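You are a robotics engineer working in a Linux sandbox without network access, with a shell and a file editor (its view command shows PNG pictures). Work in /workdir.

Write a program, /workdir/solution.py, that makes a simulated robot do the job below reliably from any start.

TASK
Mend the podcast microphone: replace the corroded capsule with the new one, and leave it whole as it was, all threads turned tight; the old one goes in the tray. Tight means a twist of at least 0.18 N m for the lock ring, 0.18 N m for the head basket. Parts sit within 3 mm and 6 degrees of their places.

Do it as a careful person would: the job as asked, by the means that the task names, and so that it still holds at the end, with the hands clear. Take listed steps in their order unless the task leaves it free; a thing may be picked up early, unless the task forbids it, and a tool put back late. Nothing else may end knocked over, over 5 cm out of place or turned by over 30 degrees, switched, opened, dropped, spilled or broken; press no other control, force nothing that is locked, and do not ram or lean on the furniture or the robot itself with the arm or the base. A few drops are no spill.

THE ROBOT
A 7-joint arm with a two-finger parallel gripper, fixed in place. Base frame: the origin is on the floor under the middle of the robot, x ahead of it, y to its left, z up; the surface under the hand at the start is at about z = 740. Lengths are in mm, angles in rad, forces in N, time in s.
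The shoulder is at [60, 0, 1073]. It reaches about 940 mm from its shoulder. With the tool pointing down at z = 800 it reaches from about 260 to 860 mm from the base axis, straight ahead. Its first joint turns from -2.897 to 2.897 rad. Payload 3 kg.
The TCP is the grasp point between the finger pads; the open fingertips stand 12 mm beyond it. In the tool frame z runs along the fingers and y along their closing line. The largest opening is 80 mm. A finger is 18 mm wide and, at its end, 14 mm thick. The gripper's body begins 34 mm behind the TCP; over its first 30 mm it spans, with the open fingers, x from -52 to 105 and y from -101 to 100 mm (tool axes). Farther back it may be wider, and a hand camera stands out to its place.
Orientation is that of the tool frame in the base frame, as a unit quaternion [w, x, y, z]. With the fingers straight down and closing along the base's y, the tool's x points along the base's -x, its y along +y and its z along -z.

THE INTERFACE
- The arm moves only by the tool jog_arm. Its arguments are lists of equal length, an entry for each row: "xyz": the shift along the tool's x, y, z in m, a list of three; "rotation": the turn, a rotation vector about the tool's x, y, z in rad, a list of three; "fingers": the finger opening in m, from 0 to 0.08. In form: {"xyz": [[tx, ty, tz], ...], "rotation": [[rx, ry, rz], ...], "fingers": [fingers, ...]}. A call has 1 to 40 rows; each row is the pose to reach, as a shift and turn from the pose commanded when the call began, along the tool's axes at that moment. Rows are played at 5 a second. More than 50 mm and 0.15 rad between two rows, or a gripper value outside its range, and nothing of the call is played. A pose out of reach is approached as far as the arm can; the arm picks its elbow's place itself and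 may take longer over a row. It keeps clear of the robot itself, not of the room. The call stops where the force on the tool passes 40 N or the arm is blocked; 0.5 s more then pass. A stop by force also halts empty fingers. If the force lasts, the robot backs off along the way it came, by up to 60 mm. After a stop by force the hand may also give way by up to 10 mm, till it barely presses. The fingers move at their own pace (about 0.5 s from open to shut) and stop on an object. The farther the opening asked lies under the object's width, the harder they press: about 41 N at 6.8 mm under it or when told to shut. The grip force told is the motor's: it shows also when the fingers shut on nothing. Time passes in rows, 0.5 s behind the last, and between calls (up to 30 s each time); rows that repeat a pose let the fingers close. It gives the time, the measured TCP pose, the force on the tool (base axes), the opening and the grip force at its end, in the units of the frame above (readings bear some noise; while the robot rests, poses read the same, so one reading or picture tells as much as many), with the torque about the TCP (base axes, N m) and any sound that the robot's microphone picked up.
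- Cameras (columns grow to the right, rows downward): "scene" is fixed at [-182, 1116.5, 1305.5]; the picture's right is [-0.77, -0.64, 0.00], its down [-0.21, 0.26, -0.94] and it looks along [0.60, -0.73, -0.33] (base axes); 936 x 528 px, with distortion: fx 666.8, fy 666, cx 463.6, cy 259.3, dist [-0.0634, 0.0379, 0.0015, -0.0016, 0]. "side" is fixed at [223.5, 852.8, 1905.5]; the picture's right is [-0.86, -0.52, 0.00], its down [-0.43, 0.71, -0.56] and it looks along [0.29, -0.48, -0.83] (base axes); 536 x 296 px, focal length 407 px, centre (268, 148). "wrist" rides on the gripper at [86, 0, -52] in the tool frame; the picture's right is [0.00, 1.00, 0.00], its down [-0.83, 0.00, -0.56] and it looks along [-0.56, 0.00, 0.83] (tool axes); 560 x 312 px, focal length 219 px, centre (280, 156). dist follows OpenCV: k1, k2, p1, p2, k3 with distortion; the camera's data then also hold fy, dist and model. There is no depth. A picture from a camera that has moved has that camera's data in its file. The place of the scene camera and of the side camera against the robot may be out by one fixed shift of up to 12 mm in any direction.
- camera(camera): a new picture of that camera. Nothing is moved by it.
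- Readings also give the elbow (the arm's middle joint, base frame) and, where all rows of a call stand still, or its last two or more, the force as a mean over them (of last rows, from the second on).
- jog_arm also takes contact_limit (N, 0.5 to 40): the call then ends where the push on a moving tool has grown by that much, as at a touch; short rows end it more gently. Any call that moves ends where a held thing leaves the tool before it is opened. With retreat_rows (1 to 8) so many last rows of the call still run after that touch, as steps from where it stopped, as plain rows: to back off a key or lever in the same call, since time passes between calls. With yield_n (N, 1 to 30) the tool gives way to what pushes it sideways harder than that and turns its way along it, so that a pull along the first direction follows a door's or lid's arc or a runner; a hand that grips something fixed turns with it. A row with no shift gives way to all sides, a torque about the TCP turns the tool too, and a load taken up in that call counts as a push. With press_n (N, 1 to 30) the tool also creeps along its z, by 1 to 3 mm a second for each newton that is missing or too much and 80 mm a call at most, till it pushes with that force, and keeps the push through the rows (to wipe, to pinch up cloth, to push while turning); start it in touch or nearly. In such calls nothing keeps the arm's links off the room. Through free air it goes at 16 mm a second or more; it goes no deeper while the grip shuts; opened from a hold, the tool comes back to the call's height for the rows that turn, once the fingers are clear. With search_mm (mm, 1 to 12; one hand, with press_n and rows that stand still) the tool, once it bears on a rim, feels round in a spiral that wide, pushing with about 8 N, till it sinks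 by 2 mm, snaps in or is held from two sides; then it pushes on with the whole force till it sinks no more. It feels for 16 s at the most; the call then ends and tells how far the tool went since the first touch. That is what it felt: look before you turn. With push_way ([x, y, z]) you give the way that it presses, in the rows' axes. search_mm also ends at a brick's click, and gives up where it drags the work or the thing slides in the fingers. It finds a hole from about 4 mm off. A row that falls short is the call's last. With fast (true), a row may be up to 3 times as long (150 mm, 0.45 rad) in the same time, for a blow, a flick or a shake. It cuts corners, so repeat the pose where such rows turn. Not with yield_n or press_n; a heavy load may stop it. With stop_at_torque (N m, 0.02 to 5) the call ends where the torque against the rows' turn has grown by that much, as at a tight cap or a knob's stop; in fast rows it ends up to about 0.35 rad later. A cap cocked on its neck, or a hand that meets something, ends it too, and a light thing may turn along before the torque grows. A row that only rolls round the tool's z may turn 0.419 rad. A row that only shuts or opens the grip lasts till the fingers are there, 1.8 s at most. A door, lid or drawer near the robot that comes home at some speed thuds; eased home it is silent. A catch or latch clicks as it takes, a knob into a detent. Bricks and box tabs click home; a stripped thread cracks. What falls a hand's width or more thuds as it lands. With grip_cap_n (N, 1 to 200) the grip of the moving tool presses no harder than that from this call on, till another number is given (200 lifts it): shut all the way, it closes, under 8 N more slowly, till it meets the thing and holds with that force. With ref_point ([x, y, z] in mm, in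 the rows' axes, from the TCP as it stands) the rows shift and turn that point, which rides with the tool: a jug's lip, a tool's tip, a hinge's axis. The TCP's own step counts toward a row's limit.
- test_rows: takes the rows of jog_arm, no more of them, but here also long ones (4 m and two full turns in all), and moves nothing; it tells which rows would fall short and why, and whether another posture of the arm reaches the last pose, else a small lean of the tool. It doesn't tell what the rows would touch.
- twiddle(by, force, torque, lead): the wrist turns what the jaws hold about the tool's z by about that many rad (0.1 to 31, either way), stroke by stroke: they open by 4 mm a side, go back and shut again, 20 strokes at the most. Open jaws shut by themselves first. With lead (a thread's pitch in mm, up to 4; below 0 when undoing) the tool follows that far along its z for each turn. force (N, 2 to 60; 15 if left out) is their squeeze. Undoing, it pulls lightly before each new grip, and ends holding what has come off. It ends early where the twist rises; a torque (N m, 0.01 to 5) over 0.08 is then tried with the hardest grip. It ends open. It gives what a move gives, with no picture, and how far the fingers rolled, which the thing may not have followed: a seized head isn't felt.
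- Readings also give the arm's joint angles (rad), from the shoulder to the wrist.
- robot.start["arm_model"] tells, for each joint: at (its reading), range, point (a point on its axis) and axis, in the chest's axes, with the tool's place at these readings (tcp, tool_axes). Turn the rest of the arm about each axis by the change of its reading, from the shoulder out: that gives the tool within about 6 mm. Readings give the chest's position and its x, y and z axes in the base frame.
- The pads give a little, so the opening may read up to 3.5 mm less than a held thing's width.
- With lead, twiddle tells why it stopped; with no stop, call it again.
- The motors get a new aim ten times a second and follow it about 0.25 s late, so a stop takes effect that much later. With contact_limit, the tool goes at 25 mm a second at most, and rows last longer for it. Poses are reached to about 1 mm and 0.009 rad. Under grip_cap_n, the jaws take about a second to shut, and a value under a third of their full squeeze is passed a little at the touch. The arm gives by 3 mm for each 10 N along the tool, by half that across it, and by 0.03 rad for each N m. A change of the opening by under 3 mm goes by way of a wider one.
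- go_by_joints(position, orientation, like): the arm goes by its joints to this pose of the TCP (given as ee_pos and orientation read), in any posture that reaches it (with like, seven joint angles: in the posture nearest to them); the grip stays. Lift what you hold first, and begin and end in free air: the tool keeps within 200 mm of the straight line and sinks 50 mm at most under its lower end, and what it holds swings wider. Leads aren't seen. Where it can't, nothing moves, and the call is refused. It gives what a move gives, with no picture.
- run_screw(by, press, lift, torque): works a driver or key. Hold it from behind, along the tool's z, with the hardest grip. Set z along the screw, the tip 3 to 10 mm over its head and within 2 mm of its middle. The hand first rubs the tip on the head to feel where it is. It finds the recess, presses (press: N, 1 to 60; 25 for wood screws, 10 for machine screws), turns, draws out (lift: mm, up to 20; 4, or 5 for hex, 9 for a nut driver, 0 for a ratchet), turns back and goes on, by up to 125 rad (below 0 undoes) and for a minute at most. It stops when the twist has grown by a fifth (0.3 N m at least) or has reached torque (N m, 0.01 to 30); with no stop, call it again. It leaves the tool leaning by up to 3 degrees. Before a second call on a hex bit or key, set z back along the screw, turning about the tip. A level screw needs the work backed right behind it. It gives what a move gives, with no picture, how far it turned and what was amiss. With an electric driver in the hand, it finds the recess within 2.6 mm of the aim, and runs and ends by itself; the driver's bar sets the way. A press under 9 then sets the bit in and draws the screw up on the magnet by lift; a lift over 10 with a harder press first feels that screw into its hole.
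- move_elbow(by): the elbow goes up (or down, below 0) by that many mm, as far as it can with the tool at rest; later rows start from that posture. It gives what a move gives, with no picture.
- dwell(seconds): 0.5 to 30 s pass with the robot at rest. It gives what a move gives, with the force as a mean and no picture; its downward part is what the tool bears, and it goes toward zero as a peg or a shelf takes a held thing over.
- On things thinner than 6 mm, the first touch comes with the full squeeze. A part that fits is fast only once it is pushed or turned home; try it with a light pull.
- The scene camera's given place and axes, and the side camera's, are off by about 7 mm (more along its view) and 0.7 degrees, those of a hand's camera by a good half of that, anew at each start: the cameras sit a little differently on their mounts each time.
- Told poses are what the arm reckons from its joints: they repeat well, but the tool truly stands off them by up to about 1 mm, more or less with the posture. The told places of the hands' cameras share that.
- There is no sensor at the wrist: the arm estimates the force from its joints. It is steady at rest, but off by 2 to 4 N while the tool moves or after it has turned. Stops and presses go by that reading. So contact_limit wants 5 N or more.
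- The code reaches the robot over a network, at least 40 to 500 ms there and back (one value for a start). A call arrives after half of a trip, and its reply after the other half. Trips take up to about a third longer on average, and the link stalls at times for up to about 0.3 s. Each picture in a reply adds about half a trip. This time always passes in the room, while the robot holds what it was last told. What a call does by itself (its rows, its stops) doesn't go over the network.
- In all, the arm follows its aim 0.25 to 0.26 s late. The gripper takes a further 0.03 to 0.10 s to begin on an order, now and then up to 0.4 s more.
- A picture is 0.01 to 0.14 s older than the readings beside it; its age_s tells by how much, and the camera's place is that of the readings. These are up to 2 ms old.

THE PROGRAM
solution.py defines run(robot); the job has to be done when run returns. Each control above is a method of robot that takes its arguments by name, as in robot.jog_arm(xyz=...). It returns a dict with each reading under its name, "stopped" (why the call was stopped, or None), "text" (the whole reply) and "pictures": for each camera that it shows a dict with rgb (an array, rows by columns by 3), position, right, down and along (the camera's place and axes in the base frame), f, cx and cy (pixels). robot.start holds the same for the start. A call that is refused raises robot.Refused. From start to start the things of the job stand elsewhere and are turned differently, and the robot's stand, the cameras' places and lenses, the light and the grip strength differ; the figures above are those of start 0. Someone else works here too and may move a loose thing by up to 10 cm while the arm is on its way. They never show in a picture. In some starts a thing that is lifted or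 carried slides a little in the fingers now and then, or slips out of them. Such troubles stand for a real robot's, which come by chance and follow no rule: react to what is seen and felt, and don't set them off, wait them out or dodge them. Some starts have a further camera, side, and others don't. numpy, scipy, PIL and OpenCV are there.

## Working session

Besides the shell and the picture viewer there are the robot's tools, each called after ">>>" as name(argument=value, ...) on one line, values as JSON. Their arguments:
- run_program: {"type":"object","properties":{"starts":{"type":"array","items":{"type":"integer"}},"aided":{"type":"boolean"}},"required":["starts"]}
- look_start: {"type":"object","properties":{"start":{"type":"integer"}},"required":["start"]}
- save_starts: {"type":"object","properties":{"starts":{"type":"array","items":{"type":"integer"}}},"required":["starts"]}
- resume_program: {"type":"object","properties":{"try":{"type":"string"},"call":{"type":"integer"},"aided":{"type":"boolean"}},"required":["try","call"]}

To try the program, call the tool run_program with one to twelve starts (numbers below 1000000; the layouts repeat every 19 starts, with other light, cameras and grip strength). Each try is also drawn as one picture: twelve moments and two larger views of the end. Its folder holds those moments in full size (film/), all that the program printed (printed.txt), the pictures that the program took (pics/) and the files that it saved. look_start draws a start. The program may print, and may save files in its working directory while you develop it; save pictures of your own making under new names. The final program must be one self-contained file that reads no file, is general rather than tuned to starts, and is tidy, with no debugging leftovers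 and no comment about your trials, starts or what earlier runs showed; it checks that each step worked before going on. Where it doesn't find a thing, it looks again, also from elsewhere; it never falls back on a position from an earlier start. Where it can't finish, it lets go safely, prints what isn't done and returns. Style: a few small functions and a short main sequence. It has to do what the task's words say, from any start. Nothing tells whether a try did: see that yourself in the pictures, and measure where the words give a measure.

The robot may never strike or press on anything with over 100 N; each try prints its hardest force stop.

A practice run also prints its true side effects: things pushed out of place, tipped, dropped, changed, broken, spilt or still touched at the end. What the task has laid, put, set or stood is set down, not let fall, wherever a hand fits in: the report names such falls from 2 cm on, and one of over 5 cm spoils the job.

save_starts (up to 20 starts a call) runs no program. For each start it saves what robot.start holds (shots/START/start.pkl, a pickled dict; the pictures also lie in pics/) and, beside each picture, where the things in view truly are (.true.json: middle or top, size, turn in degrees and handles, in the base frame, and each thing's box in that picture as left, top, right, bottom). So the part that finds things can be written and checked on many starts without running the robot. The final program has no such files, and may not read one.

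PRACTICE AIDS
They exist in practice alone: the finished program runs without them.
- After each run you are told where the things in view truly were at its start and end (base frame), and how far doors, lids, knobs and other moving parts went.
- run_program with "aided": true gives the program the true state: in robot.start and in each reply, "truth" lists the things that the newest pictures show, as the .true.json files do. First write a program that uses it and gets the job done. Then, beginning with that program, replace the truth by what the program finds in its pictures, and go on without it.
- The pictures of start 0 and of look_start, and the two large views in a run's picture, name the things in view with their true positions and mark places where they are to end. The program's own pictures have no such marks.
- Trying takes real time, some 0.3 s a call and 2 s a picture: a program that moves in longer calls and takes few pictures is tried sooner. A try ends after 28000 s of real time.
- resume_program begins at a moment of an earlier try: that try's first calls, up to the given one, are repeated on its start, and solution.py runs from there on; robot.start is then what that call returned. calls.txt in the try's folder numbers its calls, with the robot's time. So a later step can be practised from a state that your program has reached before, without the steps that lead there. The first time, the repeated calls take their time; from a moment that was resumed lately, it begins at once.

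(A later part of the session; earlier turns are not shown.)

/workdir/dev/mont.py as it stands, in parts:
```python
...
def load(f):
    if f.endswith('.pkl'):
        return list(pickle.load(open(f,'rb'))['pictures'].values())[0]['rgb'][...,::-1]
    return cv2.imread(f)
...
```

```bash
cd /workdir; ls; ls dev runs; cat dev/lib0.py; cat dev/e5.py
```

```text
dev
pics
runs
shots
solution.py
start0
summ.py
dev:
e1.py
e2.py
e3.py
e4.py
e5.py
e6.py
e7.py
e8.py
e9.py
lib0.py
mont.py
t1.py
t2.py
v0.py

runs:
003_start0
004_start0
005_start0
006_start0
007_start0
008_start0
009_start1
009_start10
009_start11
009_start12
009_start4
009_start6
009_start7
009_start9
010_start1
011_start11
012_start11
013_start0
014_start14
import numpy as np, cv2, pickle
from scipy.spatial.transform import Rotation as Rot

def down(yaw=0.0, pitch=0.0):
    """tool down; camera looks toward heading yaw. pitch>0 leans the fingers back so camera looks more down"""
    return Rot.from_euler('z', yaw).as_matrix() @ Rot.from_euler('y', pitch).as_matrix() @ np.diag([-1., 1., -1.])

class Arm:
    def __init__(s, robot):
        s.r = robot; s.last = robot.start; s.f = min(0.08,robot.start['gripper_width']/1000) if robot.start['finger_force']<2 else 0.0; s.n=0
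    @property
    def p(s): return np.array(s.last['ee_pos'], float)
    @property
    def R(s):
        w,x,y,z = s.last['orientation']; return Rot.from_quat([x,y,z,w]).as_matrix()
    @property
    def yaw(s):
        R=s.R; return np.arctan2(-R[0,1],R[1,1])
    def log(s, tag=''):
        l=s.last
        print(tag,'t',l['time_s'],'p',l['ee_pos'],'yaw %.1f'%np.degrees(s.yaw),'z',np.round(s.R[:2,2],3),'F',l['contact_force'],'T',l['ft_torque'],'w',l['gripper_width'],'g',l['finger_force'],'j7',l['joint angles'][6],'el',round(l['elbow'][2]),'stop',(l['stopped'] or '')[:70])
        known=('time_s','ee_pos','orientation','contact_force','ft_torque','gripper_width','finger_force','joint angles','elbow','chest','truth','joints allow','mean force','stopped in')
        for ln in l['text'].split('\n'):
            if not ln.startswith(known): print('     |',ln)
    def call(s, name, **k):
        s.last = getattr(s.r,name)(**k); s.log(name); return s.last
    def rows(s, xyz, rot=None, fingers=None, **k):
        xyz=np.array(xyz,float)/1000
        rot=np.zeros_like(xyz) if rot is None else np.array(rot,float)
        if fingers is not None: s.f=fingers/1000
        return s.call('jog_arm',xyz=xyz.tolist(),rotation=rot.tolist(),fingers=[s.f]*len(xyz),**k)
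    @property
    def wyaw(s):
        ref=np.arctan2(s.p[1],s.p[0]-60)-s.last['joint angles'][6]
        return ref+(s.yaw-ref+np.pi)%(2*np.pi)-np.pi
    def move(s, p=None, yaw=None, pitch=0, fingers=None, step=40, rstep=0.14, hold=1, **k):
        p=s.p if p is None else np.array(p,float); yaw=s.wyaw if yaw is None else yaw
        while True:
            d=s.R.T@(p-s.p); dy=yaw-s.wyaw
            rest=Rot.from_matrix((Rot.from_euler('z',dy).as_matrix()@s.R).T@down(yaw,pitch)).as_rotvec()
            n=int(max(1,np.ceil(np.linalg.norm(d)/step),np.ceil((np.linalg.norm(rest)+abs(dy))/rstep)))
            t=np.r_[np.arange(1,n+1)/n,np.ones(hold)][:40]
            t=t[abs(t*dy)<3.1]
            rv=[(Rot.from_rotvec(s.R[2]*dy*u)*Rot.from_rotvec(rest*u)).as_rotvec() for u in t]
            s.rows(t[:,None]*d,rv,fingers,**k)
            if t[-1]==1 or s.last['stopped'] or 'out of reach' in s.last['text']: return s.last
    def grip(s, w, **k):
        return s.rows([[0,0,0]]*3,fingers=w,**k)
    def pic(s, cam='wrist'):
        r=s.r.camera(camera=cam); s.n+=1
        pickle.dump(r,open(f'p{s.n:03d}_{cam}.pkl','wb'))
        s.lastpic=r
        return r['pictures'][cam]
    def truth(s, show=True):
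        T={}
        for c in ('scene','wrist'):
            s.pic(c)
            T.update(things(s.lastpic))
        if show:
            for t in T.values():
                if any(w in t['name'] for w in ('capsule','foam','ring','basket','podcast')): print('   T',t['name'],t['centre'],t['size'],t['yaw'],t['tilt'],t['foot_top_z'])
        return T
def things(r):
    t=r.get('truth',[])
    if isinstance(t,dict): t=t.get('things',t)
    return {x['name']:x for x in t}
CAM=np.array([86.4,0,-52.]); ALONG=np.array([-0.562,0,0.827])
def view(target,dist,yaw=0,pitch=0):
    R=down(yaw,pitch); return np.array(target,float)-R@(CAM+ALONG*dist),R
NAMES=('new capsule','foam insert','lock ring','head basket','corroded capsule','podcast microphone','red scrap tray')
class A2(Arm):
    T={}; held=None; rel=None
    def note(s,r):
        for k,t in things(r).items():
            if k=='tray': s.T[k]=t
            if k not in NAMES: continue
            c=np.array(t['centre'])
            if k==s.held:
                rel=s.R.T@(c-s.p)
                if s.rel is not None and np.abs(rel-s.rel).max()>1.5: print('  SLID',k,'t',s.last['time_s'],np.round(s.rel,1),np.round(rel,1),'tilt',t['tilt'],'at',s.p,c)
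                s.rel=rel
            elif k in s.T and np.abs(c-s.T[k]['centre']).max()>1.5: print('  MOVED',k,'t',s.last['time_s'],s.T[k]['centre'],c,t['tilt'],'hand',s.p)
            s.T[k]=t
    def log(s,tag=''):
        l=s.last
        for ln in l['text'].split('\n'):
            if ln.startswith(('sound','out of','stopped:','fingers rolled')) or (ln.startswith('stopped') and 'as much as' not in ln): print(tag,l['time_s'],ln[:120])
        s.note(l)
    def pic(s,cam='wrist',tag=''):
        r=s.r.camera(camera=cam); s.n+=1; r['last']={k:v for k,v in s.last.items() if k!='pictures'}; s.note(r); r['T']=dict(s.T)
        pickle.dump(r,open(f'p{s.n:03d}_{tag}.pkl','wb'))
def pick(a,name,dz,cap=30):
    for i in range(2):
        c=np.array(a.T[name]['centre']); z=a.T[name]['foot_top_z'][0]+dz
        a.move([*c[:2],max(890,z+50)],0,fingers=80); a.pic(tag=name.split()[0]+'_far')
        if np.linalg.norm(c-a.T[name]['centre'])<3: break
    a.move([*c[:2],z+35]); a.pic(tag=name.split()[0]+'_near'); a.move([*c[:2],z],0,step=8)
    a.grip(0,grip_cap_n=cap); a.held=name; a.rel=None; a.note(a.last)
def letgo(a):
    a.held=None; a.grip(min(80,a.last['gripper_width']+25)); a.move([*a.p[:2],max(890,a.p[2]+40)])
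def park(a,xy,z):
    a.move([*xy,a.p[2]],0)
    a.move([*xy,z+10]); a.pic(tag='park')
    a.move([*xy,z-6],step=1.5,contact_limit=6)
    letgo(a)
def put(a,z,over):
    m=a.T['podcast microphone']['centre'][:2]
    a.move([a.p[0],a.p[1],over+10],0); a.pic(tag='held')
    a.move([*m,a.p[2]],0)
    a.move([*m,over],0,step=10); a.move([*m,over],0,step=10); a.pic(tag='over')
    a.move([*m,z-5],0,step=2,contact_limit=6); print('put',a.held,a.p[2]-z)
def undo(a):
    n=a.held; a.held=None
    for i in range(3):
        a.call('twiddle',by=-25,force=30,lead=-1.0)
        if a.last['finger_force']>3: break
    a.held=n; a.rel=None; a.note(a.last)
def doup(a):
    a.held=None
    for i in range(2):
        a.call('twiddle',by=25,force=20,lead=1.0,torque=0.45)
        if a.last['stopped']: break
    letgo(a)
def run(robot):
    a=A2(robot); a.note(robot.start)
    m=np.array(a.T['head basket']['centre'][:2]); az=np.arctan2(m[1],m[0]-60)
    for d in (0,-200,250):
        p,R=view([*(m+[0,d]),754],380,0); a.move(p,0); a.pic(tag='survey')
    for yaw in (az-1.2,az+0.3,az+1.8,az+3.1):
        a.move([*m,915],yaw,hold=2); a.pic(tag='cal')
    a.move([*m,915],0)
    pick(a,'head basket',46); undo(a); a.move(a.p+[0,0,60]); a.pic(tag='lifted'); park(a,m+[10,-150],800)
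    pick(a,'foam insert',17,12); a.move(a.p+[0,0,40],step=10); a.pic(tag='lifted'); park(a,m+[100,-100],771)
    pick(a,'lock ring',13); undo(a); a.move(a.p+[0,0,40],step=10); a.pic(tag='lifted'); park(a,m+[-60,-90] if 0 else m+[110,-200],768)
    pick(a,'corroded capsule',29); a.move(a.p+[0,0,40],step=10); a.pic(tag='lifted'); park(a,a.T['tray']['top'][:2],787)
    pick(a,'new capsule',29); put(a,852,867); letgo(a); a.pic(tag='done')
    pick(a,'lock ring',14); put(a,841,880); doup(a); a.pic(tag='done')
    pick(a,'foam insert',17,12); put(a,856,882); letgo(a); a.pic(tag='done')
    pick(a,'head basket',46); put(a,860,920); doup(a); a.pic(tag='done')
```

```bash
cd /workdir; cat dev/e6.py; cat dev/v0.py; cat dev/t1.py; cat dev/mont.py
```

```text
import sys
def run(robot):
    sys.stdout=open('log.txt','w',buffering=1)
    a=Arm(robot); a.log=lambda t:None
    def st(tag,names=('head basket','podcast microphone')):
        l=a.last;T=things(l)
        print(tag,'t%.0f'%l['time_s'],l['ee_pos'],'y%.0f'%np.degrees(a.wyaw),'j7 %.2f'%l['joint angles'][6],'F',l['contact_force'],'Tz',l['ft_torque'][2],'w',l['gripper_width'],[(T[k]['centre'],T[k]['yaw'],T[k]['tilt']) for k in names if k in T],(l['stopped'] or '')[:60],l.get('sound',''))
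    def roll(ang,dz,per=0.3,**k):
        n=int(np.ceil(abs(ang)/per)); t=np.arange(1,n+1)/n
        a.rows([[0,0,dz*u] for u in t],[[0,0,ang*u] for u in t],**k)
    m=[680,260]; az=np.arctan2(260,620); z=860
    a.grip(62); a.pic()
    for i in range(3):
        a.move([*m,z],az-1.7); a.move([*m,z],az-1.7); st('back')
        a.grip(0,grip_cap_n=200); st('grip')
        roll(-5.0,-0.8-0.5); z+=0.8; st('roll')
        a.grip(62)
    a.move([*m,z],az-1.7); a.move([*m,z],az-1.7); a.grip(0)
    roll(-3.2,-0.5); st('roll')
    for i in range(9):
        roll(-0.2,-0.03,stop_at_torque=0.5); st('fine')
    for i in range(4):
        a.rows([[0,0,-1]]*2); st('pull')
    a.move([*m,880]); a.move([*m,880],az+3.3); a.move([*m,872],az+3.3)
    a.move([*m,858],az+3.3,step=1.5,contact_limit=6); st('touch'); z=a.p[2]
    for i in range(3):
        roll(5.0,0.8,stop_at_torque=0.5); z-=0.8; st('roll')
        a.grip(62); a.move([*m,z],az+3.3); a.move([*m,z],az+3.3); a.grip(0); st('grip')
    roll(3.2,0.5,stop_at_torque=0.5); st('roll')
    roll(1.2,0.2,per=0.03,stop_at_torque=0.45); st('tight')
    roll(0.2,0.0,per=0.02,stop_at_torque=0.45); st('again')
import numpy as np, cv2, pickle, glob
from scipy.spatial.transform import Rotation as Rot
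from scipy.optimize import least_squares
UP=np.array([0,0,1.])
def unit(v): return v/np.maximum(np.linalg.norm(v,axis=-1,keepdims=True),1e-9)
def sample(img,px):
    px=np.asarray(px,np.float32); flat=px.reshape(-1,px.shape[-2],2)
    return cv2.remap(img,flat,None,cv2.INTER_LINEAR).reshape(px.shape[:-1]+img.shape[2:])
class View:
    def __init__(s,pic,mount=np.zeros(6)):
        s.pic=pic; s.img=cv2.GaussianBlur(pic['rgb'].astype(np.float32),(0,0),0.7); s.remount(mount)
    def remount(s,m):
        A=np.array([s.pic[k] for k in ('right','down','along')])
        s.origin=s.pic['position']+m[:3]@A; s.axes=Rot.from_rotvec(m[3:]).as_matrix()@A
    def project(s,P):
        q=(P-s.origin)@s.axes.T
        return q[...,:2]/np.maximum(q[...,2:],1)*s.pic['f']+[s.pic['cx'],s.pic['cy']]
def outline(shape,eye):
    P=[];T=[];I=[]
    b=np.arctan2(eye[1],eye[0])
    for i,(r,z0,z1) in enumerate(shape):
        a=b+np.linspace(0,2*np.pi,int(12+1.6*r),endpoint=False)
        for j,z in enumerate({z0,z1} if z0==z1 else (z0,z1)):
            P.append(np.c_[r*np.cos(a),r*np.sin(a),a*0+z]); T.append(np.c_[-np.sin(a),np.cos(a),a*0]); I+= [(i,j+1)]*len(a)
        z=np.arange(z0+1.5,z1-1,2.5)
        for a in b+np.array([-1,1])*np.arccos(min(1,r/np.hypot(*eye[:2]))):
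            P.append(np.c_[z*0+r*np.cos(a),z*0+r*np.sin(a),z]); T.append(np.tile(UP,(len(z),1))); I+=[(i,0)]*len(z)
    P=np.vstack(P);T=np.vstack(T)
    ray=P[:,None]+unit(eye-P)[:,None]*np.geomspace(.5,140,60)[:,None]
    rr=np.hypot(ray[...,0],ray[...,1]); hid=np.zeros(len(P),bool)
    for r,z0,z1 in shape: hid|=((rr<r-.1)&(ray[...,2]>z0+.1)&(ray[...,2]<z1-.1)).any(1)
    return P[~hid],T[~hid],np.array(I)[~hid]
def edges(v,P,T,reach):
    px=v.project(P); t=unit(v.project(P+.5*T)-px); n=t[:,::-1]*[1,-1]
    off=np.arange(-reach-.75,reach+.8,.25)
    prof=sum(sample(v.img,px[:,None]+off[:,None]*n[:,None]+k*t[:,None]) for k in (-1,0,1))/3
    g=np.linalg.norm(prof[:,6:]-prof[:,:-6],axis=2)/1.5; off=off[3:-3]
    k=(g*np.exp(-.5*(off/reach/1.0)**2)*np.pad((g[:,1:-1]>=g[:,2:])&(g[:,1:-1]>=g[:,:-2]),((0,0),(1,1)))).argmax(1)
    s=g[np.arange(len(k)),k]
    ok=(k>0)&(px>6).all(1)&(px<[553,305]).all(1)
    return px+off[k,None]*n,n,ok*s**2/(s**2+8**2)
def draw(v,P,sc=3,crop=None,hits=None,gam=.6):
    im=(255*(v.pic['rgb']/255)**gam).astype('uint8')[...,::-1]
    im=cv2.resize(im,None,fx=sc,fy=sc,interpolation=cv2.INTER_CUBIC)
    for p in v.project(P): cv2.circle(im,tuple(np.clip(np.round((p+.5)*sc-.5),-9999,9999).astype(int).tolist()),1 if sc>2 else 0,(0,0,255),-1)
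    if crop: im=im[crop[1]*sc:crop[3]*sc,crop[0]*sc:crop[2]*sc]
    return im
def load(f): return pickle.load(open(f,'rb'))
def outline2(prof,eye,marks=(),solids=None):
    """returns param description (vertex a, vertex b, frac, angle), tangents"""
    prof=np.array(prof,float); V=np.vstack([prof,np.reshape(marks,(-1,2))]); rows=[]
    b=np.arctan2(eye[1],eye[0]); rho=np.hypot(*eye[:2])
    for i,(r,z) in enumerate(V):
        for a in b+np.linspace(0,2*np.pi,int(12+1.6*r),endpoint=False): rows.append((i,i,0,a,-np.sin(a),np.cos(a),0))
    for i in range(len(prof)-1):
        (r0,z0),(r1,z1)=prof[i:i+2]
        if z1-z0<3: continue
        s=(r1-r0)/(z1-z0); c=(r0+s*(eye[2]-z0))/rho
        if abs(c)<1:
            for a in b+np.array([-1,1])*np.arccos(c):
                for z in np.arange(1.5,z1-z0-1,2.5): rows.append((i,i+1,z/(z1-z0),a,s*np.cos(a),s*np.sin(a),1))
    rows=np.array(rows); P=pts(V,rows)
    ray=P[:,None]+unit(eye-P)[:,None]*np.geomspace(.5,140,70)[:,None]
    rr=np.hypot(ray[...,0],ray[...,1]); hid=np.zeros(len(P),bool)
    for q in (solids or [prof]): hid|=(rr<np.interp(ray[...,2],np.maximum.accumulate(q[:,1]),q[:,0],0,0)-.05).any(1)
    return rows[~hid]
def pts(V,rows):
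    rz=V[rows[:,0].astype(int)]*(1-rows[:,2:3])+V[rows[:,1].astype(int)]*rows[:,2:3]
    return np.c_[rz[:,0]*np.cos(rows[:,3]),rz[:,0]*np.sin(rows[:,3]),rz[:,1]]
from v0 import *
shape=[(64,0,9),(24,12,60),(26,60,74),(25,74,120),(22,120,124)]
ims=[]
for s in (1,4,6,7,9,10,11,12):
    fs=sorted(glob.glob(f'../runs/009_start{s}/p00*_cal.pkl')+glob.glob(f'../runs/009_start{s}/p00[123]*.pkl'))
    rs=[load(f) for f in fs]; vs=[View(r['pictures']['wrist']) for r in rs]
    tr=np.r_[rs[0]['T']['head basket']['centre'][:2],754.]
    x=np.r_[tr,np.zeros(6)]
    for reach in (12,8,5,3,2,2):
        D=[]
        for v in vs:
            v.remount(x[3:]); P,T,I=outline(shape,v.origin-x[:3]); D.append((v,P,*edges(v,P+x[:3],T,reach)))
        def res(x):
            out=[x[3:]/[4,4,4,.007,.007,.007]]
            for v,P,h,n,w in D:
                v.remount(x[3:]); out.append(w*((v.project(P+x[:3])-h)*n).sum(1))
            return np.concatenate(out)
        o=least_squares(res,x,loss='cauchy',f_scale=reach/5,x_scale='jac'); x=o.x
    print(s,np.round(x[:3]-tr,2),np.round(x[3:6],1),np.round(np.degrees(x[6:]),2),np.median(abs(o.fun)).round(2))
    if s in (4,6): ims.append(np.hstack([draw(D[k][0],D[k][1]+x[:3],3,c) for k,c in ((4,(180,20,380,250)),(2,(20,70,240,300)))]))
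cv2.imwrite('../pics/m.png',np.vstack(ims))
import sys,pickle,cv2,numpy as np
def load(f):
    if f.endswith('.pkl'):
        return list(pickle.load(open(f,'rb'))['pictures'].values())[0]['rgb'][...,::-1]
    return cv2.imread(f)
# usage: mont.py cols scale crop(x0,y0,x1,y1|-) files
cols=int(sys.argv[1]); sc=float(sys.argv[2]); crop=sys.argv[3]
ims=[]
for f in sys.argv[4:]:
    im=load(f)
    if crop!='-':
        x0,y0,x1,y1=map(int,crop.split(',')); im=im[y0:y1,x0:x1]
    im=cv2.resize(im,None,fx=sc,fy=sc,interpolation=cv2.INTER_CUBIC)
    if ims and im.shape!=ims[0].shape: im=cv2.resize(im,ims[0].shape[1::-1])
    cv2.putText(im,'/'.join(f.split('/')[1:])[-40:],(3,12),0,0.4,(0,255,255),1)
    ims.append(im)
while len(ims)%cols: ims.append(ims[0]*0)
cv2.imwrite('/workdir/pics/m.png',np.vstack([np.hstack(ims[i:i+cols]) for i in range(0,len(ims),cols)]))
```

```bash
cd /workdir; ls runs/009_start4 | head -80; python3 dev/mont.py 3 1 - runs/009_start4/p00[1-9]*.pkl runs/009_start4/p01[0-2]*.pkl
```

```text
calls.txt
film
film.png
p001_survey.pkl
p002_survey.pkl
p003_survey.pkl
p004_cal.pkl
p005_cal.pkl
p006_cal.pkl
p007_cal.pkl
p008_head_far.pkl
p009_head_near.pkl
p010_lifted.pkl
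p011_park.pkl
p012_foam_far.pkl
p013_foam_near.pkl
p014_lifted.pkl
p015_park.pkl
p016_lock_far.pkl
p017_lock_near.pkl
p018_lifted.pkl
p019_park.pkl
p020_corroded_far.pkl
p021_corroded_near.pkl
p022_lifted.pkl
p023_park.pkl
p024_new_far.pkl
p025_new_near.pkl
p026_held.pkl
p027_over.pkl
p028_done.pkl
p029_lock_far.pkl
p030_lock_near.pkl
p031_held.pkl
p032_over.pkl
p033_done.pkl
p034_foam_far.pkl
p035_foam_near.pkl
p036_held.pkl
p037_over.pkl
p038_done.pkl
p039_head_far.pkl
p040_head_near.pkl
p041_held.pkl
p042_over.pkl
p043_done.pkl
pics
printed.txt
solution.py
```

View /workdir/pics/m.png

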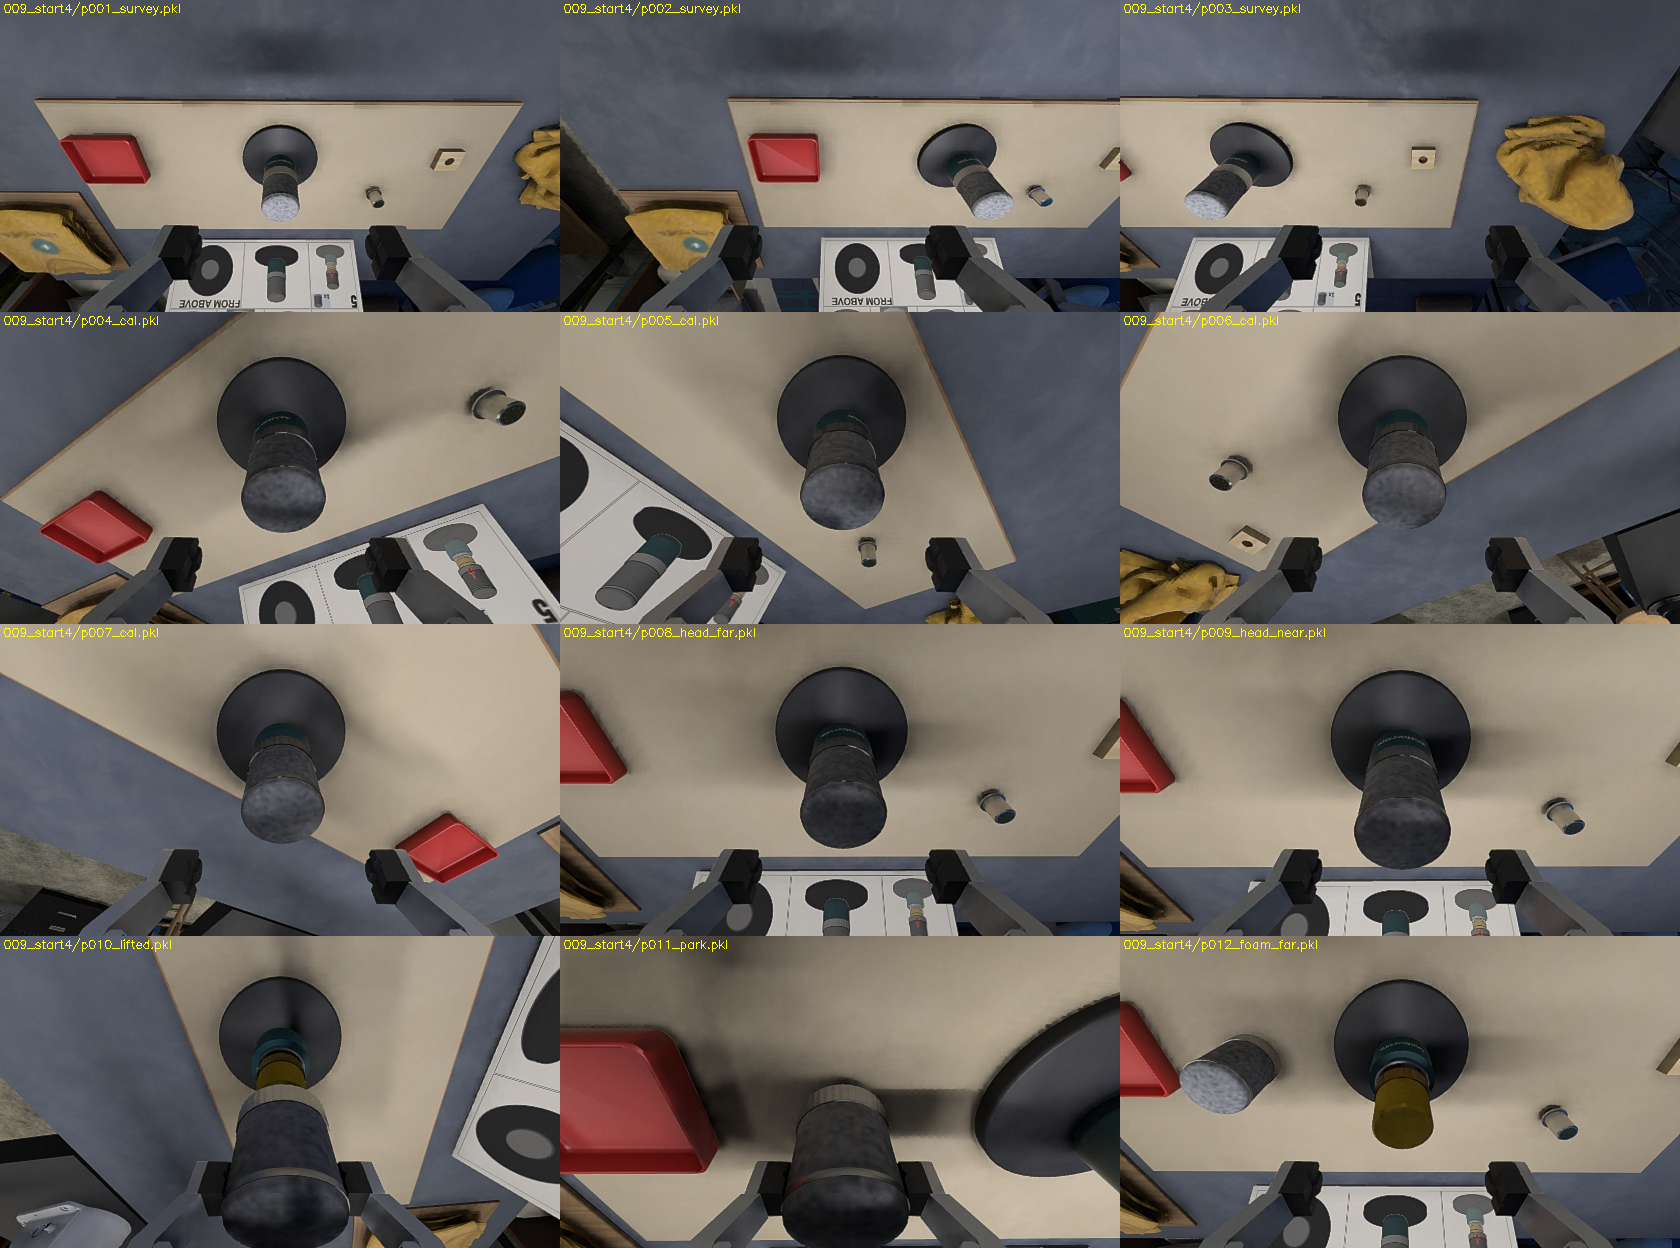

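View /workdir/start0/pics/000_scene.png

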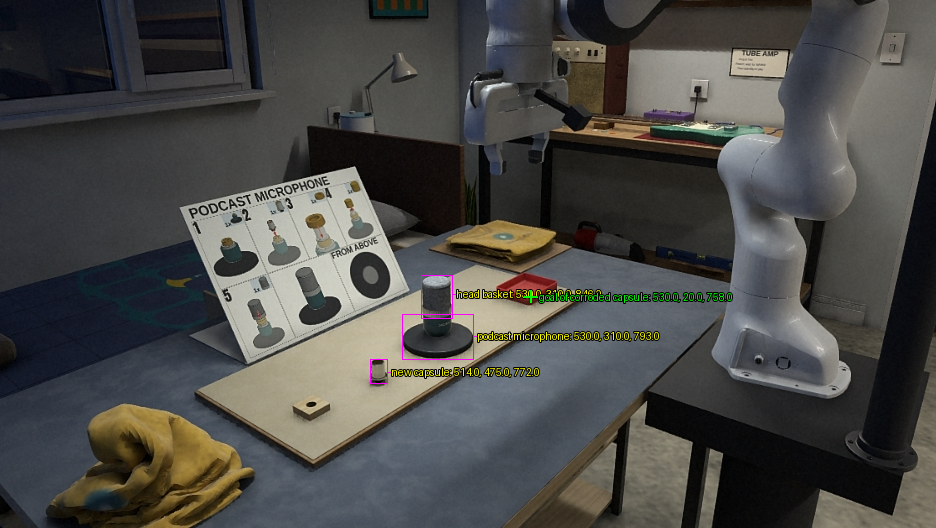

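```bash
cd /workdir; python3 dev/mont.py 5 1.4 160,0,400,312 runs/009_start4/p01[4-9]*.pkl runs/009_start4/p02[0-3]*.pkl runs/009_start4/p02[5-8]*.pkl runs/009_start4/p03[1-3]*.pkl runs/009_start4/p03[67]*.pkl runs/009_start4/p042*.pkl; python3 - <<'E'
import pickle
r=pickle.load(open('shots/8/start.pkl','rb'))
for k,v in r.items():
    if k=='pictures':
        for c,p in v.items(): print(c,{a:(b if a!='rgb' else b.shape) for a,b in p.items()})
    elif k!='text': print(k,v)
E
```

```text
stopped None
time_s 0.0
ee_pos [384.4, -2.9, 1059.6]
orientation [0.0, 0.0, 1.0, 0.0]
contact_force [0.0, 0.0, 0.0]
ft_torque [0.0, 0.0, 0.0]
gripper_width 80.1
finger_force 0.1
joint angles [0.143, -0.716, -0.143, 2.747, -0.105, 1.107, 0.082]
elbow [-82.9, -33.0, 1365.0]
chest position [-0.1, 0.1, 1072.9]
chest axes [[1.0, 0.0, 0.0], [0.0, 1.0, 0.0], [0.0, 0.0, 1.0]]
scene {'position': array([  49.9, 1390. , 1360.8]), 'right': array([-0.9195, -0.3932,  0.    ]), 'down': array([-0.161 ,  0.3765, -0.9123]), 'along': array([ 0.3587, -0.8388, -0.4095]), 'f': 666.8, 'cx': 463.6, 'cy': 259.3, 'fy': 666.0, 'dist': array([-0.0634,  0.0379,  0.0015, -0.0016,  0.    ]), 'model': 'radial', 'age_s': 0.024, 'rgb': (528, 936, 3)}
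wrist {'position': array([ 298.1,   -3.1, 1111.6]), 'right': array([2.e-04, 1.e+00, 1.e-03]), 'down': array([ 8.273e-01, -7.000e-04,  5.619e-01]), 'along': array([ 5.619e-01,  6.000e-04, -8.273e-01]), 'f': 219.4, 'cx': 280.0, 'cy': 156.0, 'age_s': 0.037, 'rgb': (312, 560, 3)}
side {'position': array([-416.1, 1390.8, 1751.5]), 'right': array([-0.7685, -0.6399,  0.    ]), 'down': array([-0.3423,  0.4111, -0.8449]), 'along': array([ 0.5406, -0.6492, -0.535 ]), 'f': 406.6, 'cx': 268.0, 'cy': 148.0, 'age_s': 0.019, 'rgb': (296, 536, 3)}
arm_model {'at': [0.14382, -0.71593, -0.14399, 2.74785, -0.10542, 1.10724, 0.08186], 'range': [[-2.86234, 2.86234], [-1.72788, 1.72788], [-2.86234, 2.86234], [0.10472, 3.03687], [-2.86234, 2.86234], [-0.57596, 3.12414], [-3.64774, 2.07694]], 'point': [[60.0, 0.0, 0.0], [60.0, 0.0, 0.0], [-145.3, -29.7, 238.4], [-82.6, -32.6, 292.0], [296.9, -10.1, 193.5], [296.9, -10.1, 193.5], [384.6, -2.8, 86.5]], 'axis': [[0.0, 0.0, 1.0], [-0.1433, 0.9897, 0.0], [-0.6496, -0.094, 0.7544], [-0.0347, 0.995, 0.0942], [0.8912, 0.0734, -0.4475], [-0.0821, 0.9966, 0.0], [-0.0004, 0.0, -1.0]], 'slides': [False, False, False, False, False, False, False], 'tcp': [384.5, -2.8, -13.5], 'tool_axes': [[-1.0, -0.0003, 0.0004], [-0.0003, 1.0, 0.0], [-0.0004, 0.0, -1.0]]}
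```

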